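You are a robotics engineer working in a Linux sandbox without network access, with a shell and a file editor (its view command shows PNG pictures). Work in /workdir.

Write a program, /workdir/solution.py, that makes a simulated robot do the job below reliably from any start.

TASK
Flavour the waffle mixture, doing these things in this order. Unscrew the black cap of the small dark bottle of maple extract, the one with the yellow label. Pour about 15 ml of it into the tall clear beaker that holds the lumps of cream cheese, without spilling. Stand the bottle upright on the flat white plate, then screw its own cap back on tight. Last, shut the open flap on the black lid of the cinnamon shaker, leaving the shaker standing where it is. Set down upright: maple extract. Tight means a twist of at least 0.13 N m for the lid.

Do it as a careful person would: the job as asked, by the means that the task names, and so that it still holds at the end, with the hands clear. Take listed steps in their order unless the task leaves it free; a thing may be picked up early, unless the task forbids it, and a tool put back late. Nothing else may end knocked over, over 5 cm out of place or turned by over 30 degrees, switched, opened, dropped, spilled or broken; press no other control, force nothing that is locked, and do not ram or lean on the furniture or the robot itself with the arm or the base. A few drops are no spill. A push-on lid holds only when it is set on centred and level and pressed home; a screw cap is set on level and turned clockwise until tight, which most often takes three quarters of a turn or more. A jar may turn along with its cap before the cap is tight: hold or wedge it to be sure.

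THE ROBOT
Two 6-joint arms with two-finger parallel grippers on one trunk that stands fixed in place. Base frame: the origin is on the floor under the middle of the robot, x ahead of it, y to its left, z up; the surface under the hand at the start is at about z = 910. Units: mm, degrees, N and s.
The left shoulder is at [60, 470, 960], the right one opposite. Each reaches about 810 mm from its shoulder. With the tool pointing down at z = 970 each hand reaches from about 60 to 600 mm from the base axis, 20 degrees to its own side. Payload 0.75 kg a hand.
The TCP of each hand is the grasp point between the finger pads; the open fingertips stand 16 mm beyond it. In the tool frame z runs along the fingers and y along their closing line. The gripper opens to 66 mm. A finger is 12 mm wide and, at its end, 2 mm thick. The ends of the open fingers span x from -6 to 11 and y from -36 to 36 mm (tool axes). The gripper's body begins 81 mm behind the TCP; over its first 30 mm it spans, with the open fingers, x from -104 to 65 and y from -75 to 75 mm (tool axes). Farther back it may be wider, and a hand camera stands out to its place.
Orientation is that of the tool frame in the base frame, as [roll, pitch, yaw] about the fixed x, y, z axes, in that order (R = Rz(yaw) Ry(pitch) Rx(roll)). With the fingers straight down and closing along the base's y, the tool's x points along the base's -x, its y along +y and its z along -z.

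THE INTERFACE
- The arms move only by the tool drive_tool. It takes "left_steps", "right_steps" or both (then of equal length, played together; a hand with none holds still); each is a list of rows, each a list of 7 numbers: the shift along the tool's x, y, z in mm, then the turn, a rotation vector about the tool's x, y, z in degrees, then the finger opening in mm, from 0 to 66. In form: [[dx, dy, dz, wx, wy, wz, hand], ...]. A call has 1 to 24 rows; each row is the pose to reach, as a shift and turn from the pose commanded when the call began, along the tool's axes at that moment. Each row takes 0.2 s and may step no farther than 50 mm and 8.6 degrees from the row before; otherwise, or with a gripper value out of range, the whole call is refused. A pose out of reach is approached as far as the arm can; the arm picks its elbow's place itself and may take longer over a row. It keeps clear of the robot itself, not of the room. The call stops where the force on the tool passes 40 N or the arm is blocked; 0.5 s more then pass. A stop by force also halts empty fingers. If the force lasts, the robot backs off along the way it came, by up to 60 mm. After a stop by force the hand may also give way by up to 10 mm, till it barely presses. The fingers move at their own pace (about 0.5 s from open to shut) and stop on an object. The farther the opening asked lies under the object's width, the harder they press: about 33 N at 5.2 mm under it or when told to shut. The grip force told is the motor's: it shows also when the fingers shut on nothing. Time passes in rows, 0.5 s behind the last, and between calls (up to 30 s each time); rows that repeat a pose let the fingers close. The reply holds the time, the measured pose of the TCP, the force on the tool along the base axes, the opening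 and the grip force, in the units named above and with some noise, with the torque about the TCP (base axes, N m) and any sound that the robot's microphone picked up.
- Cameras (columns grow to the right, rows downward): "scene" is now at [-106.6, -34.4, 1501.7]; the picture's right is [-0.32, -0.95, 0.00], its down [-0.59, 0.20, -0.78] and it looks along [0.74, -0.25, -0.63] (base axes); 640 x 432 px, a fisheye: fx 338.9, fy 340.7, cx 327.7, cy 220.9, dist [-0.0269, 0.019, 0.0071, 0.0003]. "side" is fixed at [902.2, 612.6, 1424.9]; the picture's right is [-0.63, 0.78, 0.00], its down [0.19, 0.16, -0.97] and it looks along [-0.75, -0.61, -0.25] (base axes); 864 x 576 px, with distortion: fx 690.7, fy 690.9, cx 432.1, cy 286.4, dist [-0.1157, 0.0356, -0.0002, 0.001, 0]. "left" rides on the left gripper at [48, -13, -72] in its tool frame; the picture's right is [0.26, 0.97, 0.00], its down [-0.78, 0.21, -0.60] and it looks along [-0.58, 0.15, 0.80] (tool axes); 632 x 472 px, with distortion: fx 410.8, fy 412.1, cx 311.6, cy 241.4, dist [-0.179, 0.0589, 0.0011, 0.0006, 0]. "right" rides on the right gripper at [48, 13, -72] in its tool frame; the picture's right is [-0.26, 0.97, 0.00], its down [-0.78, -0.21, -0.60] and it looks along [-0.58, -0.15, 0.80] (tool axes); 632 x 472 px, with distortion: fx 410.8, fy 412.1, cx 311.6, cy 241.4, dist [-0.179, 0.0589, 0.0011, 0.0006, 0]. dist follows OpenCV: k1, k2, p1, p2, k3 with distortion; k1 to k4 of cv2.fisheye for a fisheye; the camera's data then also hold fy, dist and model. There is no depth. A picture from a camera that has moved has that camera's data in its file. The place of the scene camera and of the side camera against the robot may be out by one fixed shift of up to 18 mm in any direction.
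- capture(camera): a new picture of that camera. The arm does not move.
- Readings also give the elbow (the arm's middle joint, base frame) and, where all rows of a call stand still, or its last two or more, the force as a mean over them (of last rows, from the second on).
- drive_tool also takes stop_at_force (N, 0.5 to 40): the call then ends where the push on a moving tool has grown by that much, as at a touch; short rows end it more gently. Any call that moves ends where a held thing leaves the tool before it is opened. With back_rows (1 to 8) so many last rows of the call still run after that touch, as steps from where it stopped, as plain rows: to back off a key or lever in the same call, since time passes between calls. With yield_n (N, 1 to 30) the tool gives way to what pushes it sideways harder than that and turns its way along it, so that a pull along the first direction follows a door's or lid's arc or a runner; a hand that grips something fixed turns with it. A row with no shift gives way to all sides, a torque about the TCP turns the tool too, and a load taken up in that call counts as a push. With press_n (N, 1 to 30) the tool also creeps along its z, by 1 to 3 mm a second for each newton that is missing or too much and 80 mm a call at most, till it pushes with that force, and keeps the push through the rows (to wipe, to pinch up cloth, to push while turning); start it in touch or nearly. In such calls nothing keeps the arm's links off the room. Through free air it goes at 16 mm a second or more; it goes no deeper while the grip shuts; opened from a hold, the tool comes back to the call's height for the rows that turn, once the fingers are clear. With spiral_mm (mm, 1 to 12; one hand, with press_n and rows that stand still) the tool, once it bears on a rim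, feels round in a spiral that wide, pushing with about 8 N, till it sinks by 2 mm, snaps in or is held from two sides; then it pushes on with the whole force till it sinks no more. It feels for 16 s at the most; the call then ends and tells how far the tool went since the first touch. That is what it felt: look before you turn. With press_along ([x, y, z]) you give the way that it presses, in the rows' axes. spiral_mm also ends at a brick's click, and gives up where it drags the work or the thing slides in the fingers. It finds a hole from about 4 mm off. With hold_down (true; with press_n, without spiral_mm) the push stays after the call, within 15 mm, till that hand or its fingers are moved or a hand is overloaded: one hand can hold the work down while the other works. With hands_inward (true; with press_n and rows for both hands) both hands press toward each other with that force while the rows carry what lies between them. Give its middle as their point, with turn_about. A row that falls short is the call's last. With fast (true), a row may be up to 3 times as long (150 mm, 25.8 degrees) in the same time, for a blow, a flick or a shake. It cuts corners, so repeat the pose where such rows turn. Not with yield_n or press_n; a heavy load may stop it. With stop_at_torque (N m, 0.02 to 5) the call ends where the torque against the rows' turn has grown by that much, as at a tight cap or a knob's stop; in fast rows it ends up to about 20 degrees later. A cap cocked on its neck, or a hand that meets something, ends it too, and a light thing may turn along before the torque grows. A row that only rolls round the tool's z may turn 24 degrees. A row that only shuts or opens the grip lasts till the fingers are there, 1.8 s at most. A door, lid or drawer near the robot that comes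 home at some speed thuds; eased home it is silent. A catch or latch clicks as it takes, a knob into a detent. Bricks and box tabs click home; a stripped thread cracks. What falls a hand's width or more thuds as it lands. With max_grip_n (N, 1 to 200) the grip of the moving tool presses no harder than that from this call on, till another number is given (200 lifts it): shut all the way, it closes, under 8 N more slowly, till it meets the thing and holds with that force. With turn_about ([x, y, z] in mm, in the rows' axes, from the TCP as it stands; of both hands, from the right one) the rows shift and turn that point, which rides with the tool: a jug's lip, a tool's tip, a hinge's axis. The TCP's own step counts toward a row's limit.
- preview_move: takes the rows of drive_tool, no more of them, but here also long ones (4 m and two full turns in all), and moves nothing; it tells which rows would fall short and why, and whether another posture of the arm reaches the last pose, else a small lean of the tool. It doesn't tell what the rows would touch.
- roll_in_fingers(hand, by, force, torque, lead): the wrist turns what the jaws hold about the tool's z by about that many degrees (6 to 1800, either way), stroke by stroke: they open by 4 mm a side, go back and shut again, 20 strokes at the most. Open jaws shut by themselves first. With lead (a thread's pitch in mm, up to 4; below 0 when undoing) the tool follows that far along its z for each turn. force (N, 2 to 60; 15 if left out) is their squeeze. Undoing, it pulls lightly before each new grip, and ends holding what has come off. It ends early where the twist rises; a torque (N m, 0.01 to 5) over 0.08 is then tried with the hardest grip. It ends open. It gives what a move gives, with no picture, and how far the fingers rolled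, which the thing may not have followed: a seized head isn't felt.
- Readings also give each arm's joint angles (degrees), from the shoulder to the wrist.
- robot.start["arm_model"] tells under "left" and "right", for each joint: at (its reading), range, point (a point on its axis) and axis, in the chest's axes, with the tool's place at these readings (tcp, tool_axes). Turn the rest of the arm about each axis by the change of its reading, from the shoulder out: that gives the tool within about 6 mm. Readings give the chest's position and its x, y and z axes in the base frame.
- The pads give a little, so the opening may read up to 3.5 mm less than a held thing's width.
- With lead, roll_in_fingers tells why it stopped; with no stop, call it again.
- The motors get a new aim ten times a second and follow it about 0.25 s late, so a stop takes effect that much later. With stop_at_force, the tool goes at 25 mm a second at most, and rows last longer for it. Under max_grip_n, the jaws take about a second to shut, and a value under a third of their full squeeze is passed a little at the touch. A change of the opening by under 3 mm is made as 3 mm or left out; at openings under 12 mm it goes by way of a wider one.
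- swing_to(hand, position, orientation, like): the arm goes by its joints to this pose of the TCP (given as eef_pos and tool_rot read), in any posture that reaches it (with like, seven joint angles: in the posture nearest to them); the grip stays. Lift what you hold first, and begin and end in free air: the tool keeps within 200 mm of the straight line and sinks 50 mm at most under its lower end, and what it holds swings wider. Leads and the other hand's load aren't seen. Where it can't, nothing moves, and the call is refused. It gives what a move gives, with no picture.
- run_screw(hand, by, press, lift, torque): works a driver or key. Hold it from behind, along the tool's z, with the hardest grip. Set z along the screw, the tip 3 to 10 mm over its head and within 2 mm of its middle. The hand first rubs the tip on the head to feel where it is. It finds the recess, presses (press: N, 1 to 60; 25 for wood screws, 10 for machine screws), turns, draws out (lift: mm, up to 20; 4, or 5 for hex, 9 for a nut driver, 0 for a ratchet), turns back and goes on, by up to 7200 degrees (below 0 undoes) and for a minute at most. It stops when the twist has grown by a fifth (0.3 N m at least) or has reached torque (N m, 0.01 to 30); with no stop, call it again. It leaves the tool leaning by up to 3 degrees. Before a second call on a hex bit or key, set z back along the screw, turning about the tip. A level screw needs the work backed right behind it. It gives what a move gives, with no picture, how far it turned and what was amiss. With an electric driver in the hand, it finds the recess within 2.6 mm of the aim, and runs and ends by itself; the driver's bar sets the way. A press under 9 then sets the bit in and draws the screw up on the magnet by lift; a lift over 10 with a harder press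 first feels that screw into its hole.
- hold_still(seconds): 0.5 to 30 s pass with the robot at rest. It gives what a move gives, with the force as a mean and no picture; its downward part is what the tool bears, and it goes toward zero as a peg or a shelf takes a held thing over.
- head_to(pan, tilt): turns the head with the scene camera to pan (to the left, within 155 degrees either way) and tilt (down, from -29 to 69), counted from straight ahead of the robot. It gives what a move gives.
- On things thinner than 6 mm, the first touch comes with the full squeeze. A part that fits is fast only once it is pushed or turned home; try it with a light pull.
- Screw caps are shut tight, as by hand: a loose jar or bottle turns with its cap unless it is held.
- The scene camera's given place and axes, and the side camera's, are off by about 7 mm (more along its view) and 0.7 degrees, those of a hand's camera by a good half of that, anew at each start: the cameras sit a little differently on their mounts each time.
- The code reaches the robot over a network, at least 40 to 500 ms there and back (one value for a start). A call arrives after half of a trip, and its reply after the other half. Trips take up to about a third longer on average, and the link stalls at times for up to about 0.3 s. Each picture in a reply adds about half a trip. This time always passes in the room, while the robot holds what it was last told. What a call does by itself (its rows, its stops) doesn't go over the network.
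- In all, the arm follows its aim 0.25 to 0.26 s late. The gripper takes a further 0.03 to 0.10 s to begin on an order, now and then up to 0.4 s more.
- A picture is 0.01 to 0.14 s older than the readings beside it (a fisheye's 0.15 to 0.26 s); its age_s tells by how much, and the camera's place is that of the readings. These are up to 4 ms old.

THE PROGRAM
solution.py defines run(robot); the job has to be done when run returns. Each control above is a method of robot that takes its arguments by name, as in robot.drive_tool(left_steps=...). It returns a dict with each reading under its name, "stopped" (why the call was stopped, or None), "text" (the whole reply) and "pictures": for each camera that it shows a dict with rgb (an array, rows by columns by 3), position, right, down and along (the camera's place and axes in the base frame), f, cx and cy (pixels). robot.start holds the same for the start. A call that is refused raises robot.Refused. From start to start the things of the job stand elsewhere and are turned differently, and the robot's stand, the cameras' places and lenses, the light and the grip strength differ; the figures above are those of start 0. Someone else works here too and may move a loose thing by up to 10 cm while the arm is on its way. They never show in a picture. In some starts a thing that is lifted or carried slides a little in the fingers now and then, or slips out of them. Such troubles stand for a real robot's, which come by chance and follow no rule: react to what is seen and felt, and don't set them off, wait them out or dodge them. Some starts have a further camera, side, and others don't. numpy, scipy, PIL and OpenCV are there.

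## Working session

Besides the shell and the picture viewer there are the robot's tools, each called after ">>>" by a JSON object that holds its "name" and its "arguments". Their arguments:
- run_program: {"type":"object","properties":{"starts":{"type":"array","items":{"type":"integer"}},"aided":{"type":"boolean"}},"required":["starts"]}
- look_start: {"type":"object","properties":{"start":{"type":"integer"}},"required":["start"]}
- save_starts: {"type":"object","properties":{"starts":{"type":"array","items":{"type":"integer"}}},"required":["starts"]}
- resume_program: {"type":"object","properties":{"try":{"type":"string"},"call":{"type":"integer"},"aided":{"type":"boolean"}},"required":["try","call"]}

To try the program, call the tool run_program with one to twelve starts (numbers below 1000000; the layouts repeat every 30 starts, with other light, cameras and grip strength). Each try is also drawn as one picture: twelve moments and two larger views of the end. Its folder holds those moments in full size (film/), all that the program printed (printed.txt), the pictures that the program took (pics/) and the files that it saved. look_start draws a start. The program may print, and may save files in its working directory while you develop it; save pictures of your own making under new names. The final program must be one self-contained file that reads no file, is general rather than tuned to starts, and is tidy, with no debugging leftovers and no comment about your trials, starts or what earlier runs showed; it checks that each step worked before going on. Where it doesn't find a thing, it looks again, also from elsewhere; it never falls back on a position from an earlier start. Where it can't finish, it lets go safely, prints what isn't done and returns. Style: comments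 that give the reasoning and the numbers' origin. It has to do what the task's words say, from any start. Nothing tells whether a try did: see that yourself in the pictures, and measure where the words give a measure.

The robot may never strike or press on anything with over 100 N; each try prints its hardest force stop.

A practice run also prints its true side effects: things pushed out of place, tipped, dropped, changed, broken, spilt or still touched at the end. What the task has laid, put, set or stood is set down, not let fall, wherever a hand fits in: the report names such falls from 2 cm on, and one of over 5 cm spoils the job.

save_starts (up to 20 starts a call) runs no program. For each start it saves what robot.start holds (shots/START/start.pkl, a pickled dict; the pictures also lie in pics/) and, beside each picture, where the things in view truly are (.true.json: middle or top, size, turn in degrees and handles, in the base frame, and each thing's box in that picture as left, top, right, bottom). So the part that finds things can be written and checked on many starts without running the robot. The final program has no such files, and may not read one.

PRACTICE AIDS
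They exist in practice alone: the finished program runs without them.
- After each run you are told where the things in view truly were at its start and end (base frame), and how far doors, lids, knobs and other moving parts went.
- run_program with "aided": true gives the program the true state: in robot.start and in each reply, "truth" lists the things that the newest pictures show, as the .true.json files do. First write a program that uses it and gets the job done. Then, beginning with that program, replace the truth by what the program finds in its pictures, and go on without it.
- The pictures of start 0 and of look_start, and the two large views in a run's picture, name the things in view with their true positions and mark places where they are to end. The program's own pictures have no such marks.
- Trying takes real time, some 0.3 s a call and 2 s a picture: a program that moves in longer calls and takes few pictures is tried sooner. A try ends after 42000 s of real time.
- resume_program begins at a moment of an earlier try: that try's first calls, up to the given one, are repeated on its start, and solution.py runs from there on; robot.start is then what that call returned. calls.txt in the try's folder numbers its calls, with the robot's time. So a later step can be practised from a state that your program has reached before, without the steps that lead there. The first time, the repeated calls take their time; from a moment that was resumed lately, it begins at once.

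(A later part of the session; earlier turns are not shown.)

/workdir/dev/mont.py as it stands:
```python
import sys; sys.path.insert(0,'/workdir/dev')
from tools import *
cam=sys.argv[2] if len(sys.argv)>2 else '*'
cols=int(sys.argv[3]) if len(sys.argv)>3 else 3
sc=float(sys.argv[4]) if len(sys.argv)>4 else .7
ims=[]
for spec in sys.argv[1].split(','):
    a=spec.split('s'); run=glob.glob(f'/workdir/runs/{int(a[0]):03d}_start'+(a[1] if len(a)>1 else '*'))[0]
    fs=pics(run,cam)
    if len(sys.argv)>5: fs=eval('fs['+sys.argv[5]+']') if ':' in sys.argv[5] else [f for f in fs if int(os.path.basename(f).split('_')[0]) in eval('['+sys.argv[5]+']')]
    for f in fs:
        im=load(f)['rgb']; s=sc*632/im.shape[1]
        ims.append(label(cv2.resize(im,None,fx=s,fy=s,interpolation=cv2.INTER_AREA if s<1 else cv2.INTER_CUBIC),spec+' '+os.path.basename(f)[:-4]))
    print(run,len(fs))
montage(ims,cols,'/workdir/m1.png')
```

```bash
cd /workdir; cat dev/x7.py; python3 dev/mont.py 59s101 scene 2 1.0 2>&1 | tail -1; for s in 79 91; do grep -B6 -A4 "left the tool" runs/059_start$s/log.txt | cut -c1-190; done; head -22 runs/059_start101/calls.txt | tail -9
```

```text
# drops the bottle on purpose during its first carry
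_tr=Job.travel
def _tr2(self,arm,tcp,axes,*a,**k):
    if arm is self.right and arm.load and 'dropped' not in DEV:
        DEV['dropped']=1; goal=arm.needed(tcp,axes); o=arm.order
        arm.drive(o+.15*(goal-o),speed=120)
        arm.opening=OPEN
        try: arm.drive(o+.45*(goal-o),speed=200)
        except Lost: pass
        self.link.call('hold_still',seconds=1); self.link.look('scene'); print('dropped',DEV['n'],arm.tcp,tru())
        raise Lost('dropped')
    return _tr(self,arm,tcp,axes,*a,**k)
Job.travel=_tr2
/workdir/runs/059_start101 6
   way (50, 0, 0, 45.0) cpu 3.8 bias [18.4  4.9  0. ]
   find (12, 'right') CAPPED 0.72 [428.1 107.  913.3] d [-2.9 -0.2  0.3] lean [-1.6 -2. ]
   find (15, 'right') CAPPED 0.58 [421.5 100.8 906. ] d [-0.5  1.8 -0.1] lean [0.7 0.5]
   fingers 0 16 right [420.9  96.5 952.9] q [57.7 42.4 54.3 -0.8 43.6  0.3] lead [-0.2 -0.6  0.3  1.3 -0.6 -0.7] gap 38.5 F [0.2, 0.0, 2.6] T 0.03
   find (20, 'right') LABELLED 0.83 [409.8  76.1 990.4] d [ 1.3 -0.4 11.3] lean [-0.5 -1.2]
   load slid -1.3 [22.8 -0.2 38.1] [-35.2  -0.2 -45.2] maple  [406.0, 72.0, 1038.0] y-38.0 t1 | rel 0
   STOP 21 stopped in row 6 (right hand): the held thing left the tool; the commanded pose is now the measured one
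    > 21 heard: thud
   fingers 66 22 right [ 479.9  -42.6 1065.1] q [45.6 22.7 66.6 -0.4 50.6  0.6] lead [ 0. -0.  0. -0.  0.  0.] gap 65.8 F [1.9, 2.3, 2.4] T -0.04
   lying (24, 'scene') 0.49 [469.9  11.9 934.4] d [-9.9 54.5  4.4] az 2 up 4 cpu 11 maple  [454.0, 6.0, 955.0] y-57.0 t0 | lid [454.0, 6.0, 995.0] y-57.0 t0 | rel 0
   way (62, 0, 0, 45.0) cpu 2.2 bias [11.4  0.1  0. ]
   find (47, 'right') CAPPED 0.80 [ 547.5 -163.5  904.9] d [-3.  -3.4 -5.1] lean [0.4 1.7]
   way (62, 60, 0, 45.0) cpu 1.9 bias [  3.7 -13.3   0. ]
   find (52, 'right') CAPPED 0.76 [ 550.9 -153.4  909.5] d [ 0.2  1.2 -0.4] lean [-0.1 -1. ]
   find (54, 'right') CAPPED 0.58 [ 550.2 -156.9  909.5] d [0.3 1.  2.3] lean [-0.5 -0.9]
   find (58, 'right') CAPPED 0.63 [ 546.9 -160.2  906.8] d [-0.7  0.2 -1.3] lean [0.3 0.2]
   fingers 0 59 right [ 549.7 -164.1  952.7] q [ 23.2  39.2  55.8  27.2  75.1 -73.8] lead [-0.1 -2.7  1.1  0.6 -0.6 -0.4] gap 38.4 F [21.7, 9.3, -0.8] T 0.08
   STOP 61 stopped in row 7 (right hand): the held thing left the tool; the commanded pose is now the measured one
   fingers 66 62 right [ 521.4 -181.2 1041.8] q [ 22.7  31.6  52.   26.3  86.8 -69. ] lead [ 0. -0.  0.  0. -0. -0.] gap 66.1 F [-2.9, -1.0, -1.8] T -0.14
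   lying (65, 'scene') 0.35 [798.7  64.  929.5] d [277.3 245.2  -0.5] az 135 up 1 cpu 7 maple  [528.0, -160.0, 955.0] y68.0 t0 | lid [528.0, -160.0, 995.0] y68.0 t0 | rel 0
   way (62, 60, 0, 45.0) cpu 1.4 bias [  1.5 -17.9   0. ]
   find (69, 'right') CAPPED 0.79 [ 533.7 -179.   904.8] d [ 0.1 -4.3 -5.2] lean [0.4 1.6]
14 36.9 s capture
15 40.0 s drive_tool
16 41.5 s drive_tool
17 42.3 s drive_tool
18 44.9 s drive_tool
19 46.5 s drive_tool
20 51.0 s drive_tool
21 51.1 s capture
22 60.3 s capture
```

View /workdir/m1.png

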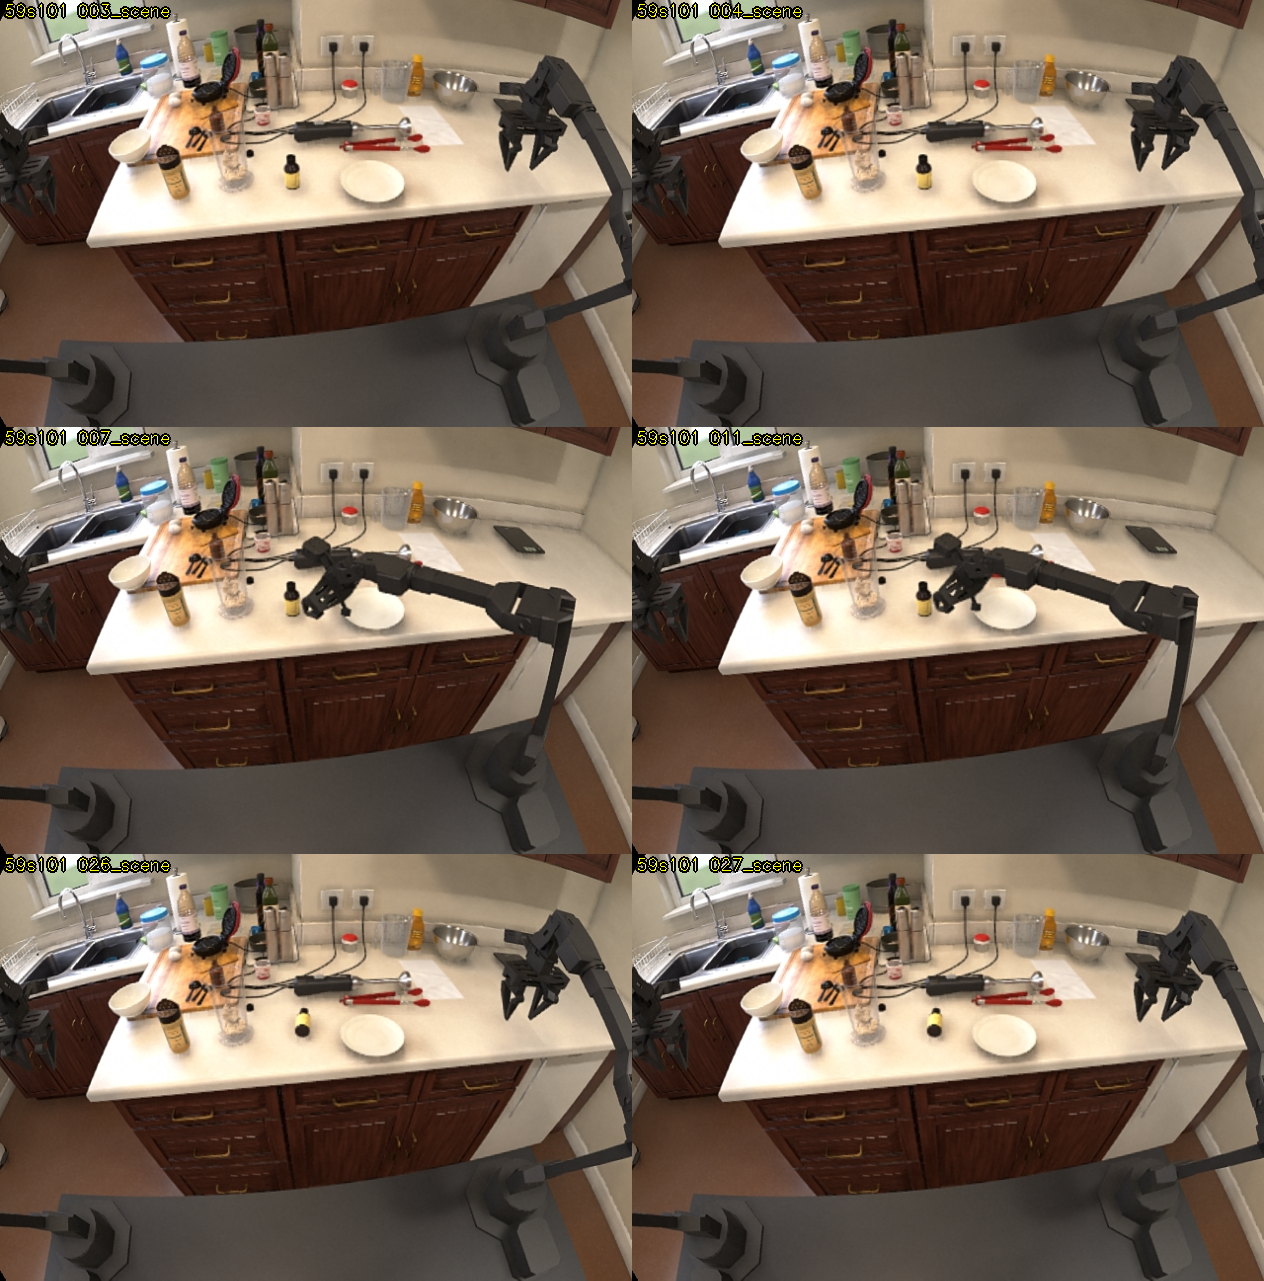

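```bash
cd /workdir; wc -l src/*; cat src/a_head.py src/c_arm.py
```

```text
   74 src/a_head.py
  368 src/b_vision.py
  355 src/c_arm.py
  423 src/d_job.py
  116 src/e_pour.py
  196 src/f_cap.py
   48 src/g_flap.py
   37 src/h_run.py
 1617 total
"""Flavour the waffle mixture with maple extract.

The right hand lifts the bottle and brings it to the left one, which holds it while the cap is
unscrewed and then pours, watched by the right hand's camera. The right hand takes the open
bottle back, stands it on the plate and screws the cap on. The left hand shuts the shaker's flap.

Units are mm, degrees and newtons; places are in the robot's base frame.
"""
import itertools
import math

import cv2
import numpy as np
from scipy.spatial.transform import Rotation

UP = np.array([0.0, 0.0, 1.0])
COUNTER = 910.0  # height of the work top, as given


class Trouble(Exception):
    """A step has failed in a way that trying again has not mended."""


class Lost(Trouble):
    """A thing has left the fingers, or is not where the hand went for it."""


# ---------------------------------------------------------------------------------- geometry

def norm(v):
    return float(np.linalg.norm(v))


def unit(v):
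    v = np.asarray(v, float)
    return v / (np.linalg.norm(v, axis=-1, keepdims=True) + 1e-12)


def flat(v):
    return np.array([v[0], v[1], 0.0])


def at_height(p, z):
    return np.array([p[0], p[1], z], float)


def heading(azimuth):
    return np.array([math.cos(math.radians(azimuth)), math.sin(math.radians(azimuth)), 0.0])


def bearing(v):
    return math.degrees(math.atan2(v[1], v[0]))


def matrix(rotation_vector):
    return Rotation.from_rotvec(rotation_vector, degrees=True).as_matrix()


def vector(rotation_matrix):
    return Rotation.from_matrix(rotation_matrix).as_rotvec(degrees=True)


def between(a, b):
    """The shortest rotation that takes direction a to direction b."""
    return Rotation.align_vectors([b], [a])[0].as_matrix()


def aim(azimuth, pitch, roll=0.0):
    """Tool axes with the fingers toward azimuth, pitch under the horizon; at roll 0 they close
    level and the camera is underneath."""
    z = heading(azimuth) * math.cos(math.radians(pitch)) - UP * math.sin(math.radians(pitch))
    y = heading(azimuth + 90)
    return np.column_stack([np.cross(y, z), y, z]) @ matrix(UP * roll)


# -------------------------------------------------------------------------------------- arms

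JOINTS = [0, 1, 3, 4, 5, 6]  # of the seven readings, the third is a joint that these arms lack
OPEN = 66.0
# Spheres (x, y, z, radius) in tool axes round the given gripper body, its camera and the wrist.
HAND = [(0, -52, -101, 25), (0, 52, -101, 25), (0, 0, -105, 30), (-42, 0, -108, 30),
        (-76, 0, -108, 32), (50, 0, -92, 30), (0, 0, -145, 45), (0, 0, -195, 45)]


class Link:
    """The robot, with its newest readings kept at hand."""

    def __init__(self, robot):
        self.robot, self.last, self.heard = robot, robot.start, set()

    def call(self, name, **arguments):
        reply = getattr(self.robot, name)(**arguments)
        if "clock" in reply:
            self.last = reply
        for line in reply["text"].splitlines():
            if line.startswith("heard"):
                self.heard.update(sound for sound in ("click", "thud") if sound in line)
        return reply

    def look(self, camera):
        return View(self.call("capture", camera=camera)["pictures"][camera])


class Arm:
    """One arm. It is commanded in its joints, through rows that follow the joints' path, so that
    the wrist's roll and the elbow never take a surprising way round."""

    def __init__(self, link, side):
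        self.link, self.side = link, side
        model = link.robot.start["arm_model"][side]
        chest = np.array(link.last["chest position"], float)
        chest_axes = np.array(link.last["chest axes"], float)
        self.zero = np.array(model["at"], float)[JOINTS]
        self.limits = np.array(model["range"], float)[JOINTS]
        self.pivots = chest + np.array(model["point"], float)[JOINTS] @ chest_axes
        self.hinges = unit(np.array(model["axis"], float)[JOINTS] @ chest_axes)
        self.tool = (chest + np.array(model["tcp"], float) @ chest_axes,
                     Rotation.from_matrix((np.array(model["tool_axes"], float) @ chest_axes).T).as_matrix())
        self.shoulder = self.pivots[1]
        self.askew = np.zeros(6)  # how far each joint truly stands beyond its reading
        self.order = self.joints  # the joint angles last commanded
        # By how much the order has to lead each joint as its angle falls (row 0) or grows
        # (row 1). Only the shoulder, lifting the arm, sticks by much; the rest is learnt.
        self.lead = np.array([[-0.2, -1.5, -0.3, 0, -0.2, 0], [0.2, 0, 0, 0, 0, 0]])
        self.opening = OPEN  # as last commanded
        camera = View(link.robot.start["pictures"][side])
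        self.eye, self.eye_axes = (camera.eye - self.tcp) @ self.axes, camera.axes @ self.axes
        self.eye_trust = 0.5
        self.load = []  # spheres like HAND, round what the fingers hold

    def read(self, name):
        return self.link.last[f"{self.side}_{name}"]

    @property
    def joints(self):
        """The joint readings, sharpened by the tool's reading, which is the steadier."""
        axes = Rotation.from_euler("xyz", self.read("tool_rot"), degrees=True).as_matrix()
        rough = np.array(self.read("joint angles"))[JOINTS]
        return self.solve(np.array(self.read("eef_pos")), axes, rough, 4, 10)[0] + self.askew

    @property
    def tcp(self):
        return self.forward(self.joints)[0]

    @property
    def axes(self):
        return self.forward(self.joints)[1]

    @property
    def gap(self):
        return self.read("finger_gap")

    def azimuth(self, point):
        return bearing(point - self.shoulder)

    def look(self):
        """The camera is up to 10 mm off its given place. The open fingers, which it has in view,
        tell by how much, as soon as they stand out against something pale."""
        view, tcp, axes = self.link.look(self.side), self.tcp, self.axes
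        view.eye, view.axes = tcp + axes @ self.eye, self.eye_axes @ axes.T
        if self.gap > OPEN - 2 and self.eye_trust < 0.93:
            offset, score = view.finger_offset(tcp, axes, self.gap)
            if score > self.eye_trust:
                self.eye, self.eye_trust = self.eye - offset, score
                view.eye = tcp + axes @ self.eye
        view.hide_fingers(tcp, axes, self.gap)
        return view

    def in_hand(self, thing):
        return Found((thing.foot - self.tcp) @ self.axes, thing.axis @ self.axes, thing.score)

    def in_room(self, thing):
        return Found(self.tcp + self.axes @ thing.foot, self.axes @ thing.axis, thing.score)

    def plumb(self, standing):
        """What stands on the counter is upright, so its seeming lean is the wrist's unread one.
        Takes that into account from now on, and gives the thing's place anew."""
        seen, hinges = self.in_hand(standing), self.forward(self.joints)[3]
        change = np.zeros(6)
        change[3:5] = np.linalg.lstsq(hinges[3:5, :2].T, vector(between(standing.axis, UP))[:2], rcond=0.3)[0]
        self.askew, self.order = self.askew + change, self.order + change
        return self.in_room(seen)

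    def forward(self, joints):
        """The tool's place and axes, and each joint's pivot and hinge, for one posture or many."""
        steps = matrix((self.hinges * (joints - self.zero)[..., None]).reshape(-1, 3))
        steps = np.moveaxis(steps.reshape(joints.shape + (3, 3)), -3, 0)
        turn, shift, pivots, hinges = np.eye(3), 0.0, [], []
        for pivot, hinge, step in zip(self.pivots, self.hinges, steps):
            shift = shift + turn @ pivot
            turn = turn @ step
            pivots.append(shift + 0 * turn[..., 0])
            hinges.append(turn @ hinge)
            shift = shift - turn @ pivot
        return turn @ self.tool[0] + shift, turn @ self.tool[1], np.stack(pivots, -2), np.stack(hinges, -2)

    def solve(self, tcp, axes, joints, rounds=40, damping=4, lever=200, free=1):
        """Damped least squares from the given joints, of which only the free ones move.
        A radian of the tool's turn counts as lever mm; 200 is the hand's length."""
        for _ in range(rounds):
            place, turn, pivots, hinges = self.forward(joints)
            error = np.r_[tcp - place, lever * np.radians(vector(axes @ turn.T))]
            if norm(error) < 0.02:
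                break
            slopes = np.vstack([np.cross(hinges, place - pivots).T, lever * hinges.T]) * free
            step = np.degrees(slopes.T @ np.linalg.solve(slopes @ slopes.T + damping ** 2 * np.eye(6), error))
            joints = joints + step / max(1, np.abs(step).max() / 20)
        return joints, norm(error)

    def posture(self, tcp, axes, near=None):
        """Elbow-up joint angles for a pose, with the wrist nearest to near's; None if out of reach."""
        near = self.order if near is None else near
        wrist = tcp - 200 * axes[:, 2]
        turn = self.zero[0] + self.hinges[0, 2] * self.azimuth(wrist)
        joints, error = self.solve(tcp, axes, np.array([turn, 0, 95, 0, near[4], near[5]]))
        if abs(joints[5]) > 174:
            joints[5] -= math.copysign(360, joints[5])
        # The elbow is straight at 11 degrees; near that the arm cannot correct its sag.
        usable = (np.all((joints > self.limits[:, 0] + 1) & (joints < self.limits[:, 1] - 1))
                  and joints[2] > 24 and abs(joints[3]) < 80)
        return joints if error < 0.5 and usable else None

    def needed(self, tcp, axes, near=None):
        joints = self.posture(tcp, axes, near)
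        if joints is None:
            raise Trouble(f"the {self.side} hand cannot reach {np.round(tcp).tolist()}")
        return joints

    def clearance(self, joints, obstacles):
        """Least distance of forearm, hand and load from upright cylinders (x, y, radius, top)."""
        tcp, axes, pivots, _ = self.forward(np.atleast_2d(joints))
        fingers = [(2, side * (self.gap / 2 + 0.8 * radius - 4), z, radius) for side in (-1, 1)
                   for z, radius in ((8, 10), (-14, 14), (-40, 18), (-66, 22))]
        local = np.array(fingers + HAND + self.load, float)
        forearm = [pivots[:, [4]] + share * (pivots[:, [2]] - pivots[:, [4]]) for share in (0.2, 0.4, 0.6)]
        centres = np.concatenate([tcp[:, None] + local[:, :3] @ axes.transpose(0, 2, 1), *forearm], 1)
        obstacles = np.array(obstacles, float)
        aside = np.linalg.norm(centres[..., None, :2] - obstacles[:, :2], axis=-1) - obstacles[:, 2]
        above = centres[..., None, 2] - obstacles[:, 3]
        distance = np.where((aside > 0) & (above > 0), np.hypot(aside, above), np.maximum(aside, above))
        return (distance.min(-1) - np.r_[local[:, 3], 45, 45, 45]).min(-1)

    def drive(self, *waypoints, speed=150.0, turn=40.0, rest=0, **options):
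        """Command a path through joint waypoints; speed in mm/s, turn in degrees/s."""
        path = [self.order]
        for goal in waypoints:
            places, turns = self.forward(np.linspace(path[-1], goal, 9))[:2]
            seconds = 8 * max(np.linalg.norm(np.diff(places, axis=0), axis=1).max() / speed,
                              np.linalg.norm(vector(turns[:-1].transpose(0, 2, 1) @ turns[1:]), axis=1).max() / turn)
            path += list(np.linspace(path[-1], goal, max(1, math.ceil(seconds / 0.2)) + 1)[1:])
        path = np.array(path[1:] + [path[-1]] * rest)
        for first in range(0, len(path), 24):
            tcp, axes = self.forward(self.order - self.askew)[:2]
            places, turns = self.forward(path[first:first + 24] - self.askew)[:2]
            rows = np.column_stack([(places - tcp) @ axes, vector(axes.T @ turns), np.full(len(places), self.opening)])
            reply = self.link.call("drive_tool", **{f"{self.side}_steps": rows.tolist()}, **options)
            self.order = path[first:first + 24][-1]
            if self.fell_short(reply):
                return False
        return True

    def fell_short(self, reply):
        if not reply["stopped"] and "out of reach" not in reply["text"]:
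            return False
        self.order = self.joints
        if "left the tool" in reply["text"]:
            raise Lost(f"the {self.side} hand has lost what it held")
        return True

    def move(self, *waypoints, stops=3, **how):
        """Drive through free air, with the order leading each joint by what its friction needs.
        With the arm stretched, that friction alone can read as 40 N; then the move is taken up again."""
        now = self.joints
        change = waypoints[-1] - (now, *waypoints)[-2]
        way, moving = ((change > 0).astype(int), np.arange(6)), np.abs(change) > 0.02
        lead = np.where(moving, self.lead[way], self.order - now)
        if self.drive(*(joints + lead for joints in waypoints), **how):
            self.lead[way] += moving * np.clip(self.order - self.joints - self.lead[way], -0.6, 0.6)
        elif stops and self.order[2] < 65:
            detours = [norm(self.order - a) + norm(self.order - b) - norm(a - b)
                       for a, b in zip((now, *waypoints), waypoints)]
            self.move(*waypoints[np.argmin(detours):], stops=stops - 1, speed=40)
        else:
            raise Trouble(f"the {self.side} arm was stopped on its way")

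    def swing(self, joints, splits=2):
        """For moves that straighten the wrist on the way, where rows would stall. A swing for
        which the robot finds no way is made in halves."""
        tcp, axes = self.forward(joints - self.askew)[:2]
        try:
            reply = self.link.call("swing_to", hand=self.side, position=tcp.tolist(),
                                   orientation=Rotation.from_matrix(axes).as_euler("xyz", degrees=True).tolist(),
                                   like=np.insert(joints - self.askew, 2, 0).tolist())
        except self.link.robot.Refused:
            if not splits:
                raise
            self.swing((self.joints + joints) / 2, splits - 1)
            return self.swing(joints, splits - 1)
        self.order = np.array(joints)
        if self.fell_short(reply):
            raise Trouble(f"the {self.side} arm was stopped on its way")

    def go(self, tcp, axes, within=4.0, **how):
        """Along a straight line to a pose nearby, and on to within so many mm of it."""
        start, joints, goal = self.tcp, self.joints, self.needed(tcp, axes)
        shares = np.linspace(0, 1, 2 + int(norm(tcp - start) / 60))[1:]
        on_way = joints + shares[:, None] * (goal - joints)
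        self.move(*(self.solve(start + share * (tcp - start), self.forward(guess)[1], guess)[0]
                    for share, guess in zip(shares, on_way)), **how)
        self.trim(tcp, axes, within)

    def trim(self, tcp, axes, within):
        """The shoulder sticks too much for small steps, so these are left to the other joints and
        the last millimetres to the wrist, at the cost of a slight lean."""
        for _ in range(5):
            miss = tcp - self.tcp
            if norm(miss[:2]) < within and abs(miss[2]) < max(within, 2):
                break
            if norm(miss) > 5:
                self.move(self.solve(tcp, axes, self.joints)[0])
            else:
                arm = norm(miss[:2]) > 2.5 or abs(miss[2]) > max(within, 2)
                self.move(self.solve(tcp, axes, self.joints, 3, lever=40, free=[arm, 0, arm, 1, 1, 1])[0])

    def travel(self, goal, obstacles, speed=150.0):
        """To a posture, 35 mm clear of everything where the two ends leave that much: the places
        of things and the hand's own are each good to about 15 mm."""
        start = self.joints

        def judge(vias):
            points = np.array([start, *vias, goal])
            path = np.concatenate([np.linspace(a, b, 16) for a, b in zip(points, points[1:])])
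            clear = self.clearance(path, obstacles)
            strides = np.linalg.norm(np.diff(self.forward(path)[0], axis=0), axis=1)
            lawful = np.all((vias > self.limits[:, 0] + 1) & (vias < self.limits[:, 1] - 1) & (vias[:, [2]] > 24))
            return strides @ (1 + np.maximum(35 - clear[1:], 0) ** 2 / 20) if lawful else np.inf, clear

        vias = np.linspace(start, goal, 4)[1:3]
        cost, clear = judge(vias)
        enough = min(35, clear[0], clear[-1])
        direct = clear.min() > enough - 1
        random = np.random.default_rng(0)
        for spread in [] if direct else np.geomspace(25, 2, 300):
            # The wrist undoes what shoulder and elbow add to the pitch, so a load stays upright.
            a, b, c = random.normal(0, spread, (3, 2)) * (random.random(2) < 0.7)
            other = vias + np.column_stack([a, b, c, 0 * a, -b - c, 0 * a])
            if (verdict := judge(other))[0] < cost:
                vias, (cost, clear) = other, verdict
        if clear.min() < min(15, enough - 5):
            raise Trouble(f"the {self.side} hand finds no clear way")
        route = [goal] if direct else [*vias, goal]
        if all(start[4] * joints[4] > 0 for joints in route):
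            self.move(*route, speed=speed)
        else:
            for joints in route:
                self.swing(joints)

    def shift(self, offset, roll=0.0, **how):
        """Change the order as it stands, with no regard to friction: for moves in contact."""
        tcp, axes = self.forward(self.order)[:2]
        return self.drive(self.solve(tcp + offset, axes, self.order)[0] + self.rolled(roll), **how)

    def rolled(self, angle):
        """The change of the joints that rolls the tool about its z."""
        return np.r_[np.zeros(5), angle * np.sign(self.hinges[5] @ self.tool[1][:, 2])]

    def roll_to(self, joint_angle):
        self.drive(np.r_[self.order[:5], joint_angle], turn=110)

    def shoulder_step(self):
        """The change of the shoulder alone that lowers the hand by 1 mm. It moves on a slight arc,
        but without the sideways scatter of the other joints' friction."""
        return np.array([0, math.degrees(1 / norm(flat(self.tcp - self.shoulder))), 0, 0, 0, 0])

    def on_arc(self, joints, height):
        """The pose, so much higher, from which the shoulder alone brings the hand to a posture."""
        return self.forward(joints - height * self.shoulder_step())[:2]

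    def descend(self, tcp, axes, within, **how):
        """Like go, but true in height too, where trimming up and down overshoots by 4 mm."""
        self.go(*self.on_arc(self.needed(tcp, axes), 5), within, **how)
        self.sink_to(tcp[2] - 0.5)

    def sink_to(self, height):
        for _ in range(8):
            if self.tcp[2] < height + 1.5:
                break
            self.drive(self.order + min(self.tcp[2] - height, 6) * self.shoulder_step())

    def lower(self, most, by_shoulder=False):
        """Go on downward till something bears the hand, which then stays put and falls behind its
        order. 5 mm behind are about 6 N, and more than a free joint's scatter."""
        tcp, axes = self.forward(self.order)[:2]
        step = self.shoulder_step() if by_shoulder else self.solve(tcp - UP, axes, self.order)[0] - self.order
        height, ordered, sunk = self.tcp[2], 0, [0]
        for count in range(int(most / 3) + 12):
            stuck = sunk[-1] < 1 and count < 5  # up to 15 mm of order go into breaking the shoulder free
            self.drive(self.order + 3 * step)
            sunk.append(height - self.tcp[2])
            ordered = sunk[-1] if stuck else ordered + 3
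            if ordered - sunk[-1] > 5 and sunk[-1] - sunk[-3] < 1.5:
                self.drive(self.order - min(ordered - sunk[-1] - 2, 6) * step)
                return True
            if sunk[-1] > most:
                break
        return False

    def bear_down(self, force, roll=0.0):
        """One step toward pushing straight down with this force. Ordering a lower place would also
        push sideways, so each joint is wound up by its own share. They take about 4 N m to the
        degree; counting 6 keeps the steps from overshooting."""
        tcp, _, pivots, hinges = self.forward(self.joints)
        levers = np.cross(hinges, tcp - pivots) @ -UP / 1000
        missing = np.clip(force - self.read("force")[2], -12, 9)
        return self.drive(self.order + missing * levers / 6 + self.rolled(roll))

    def set_fingers(self, opening):
        self.opening = opening
        self.drive(self.order, rest=2)
        if opening:
            self.load = []

    def holds(self, width):
        """The pads give, and the fingers bend round what lies deep between them."""
        return 0.78 * width < self.gap < width + 2

    def check_hold(self, width):
        if not self.holds(width):
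            raise Lost(f"the {self.side} hand has lost what it held")
```

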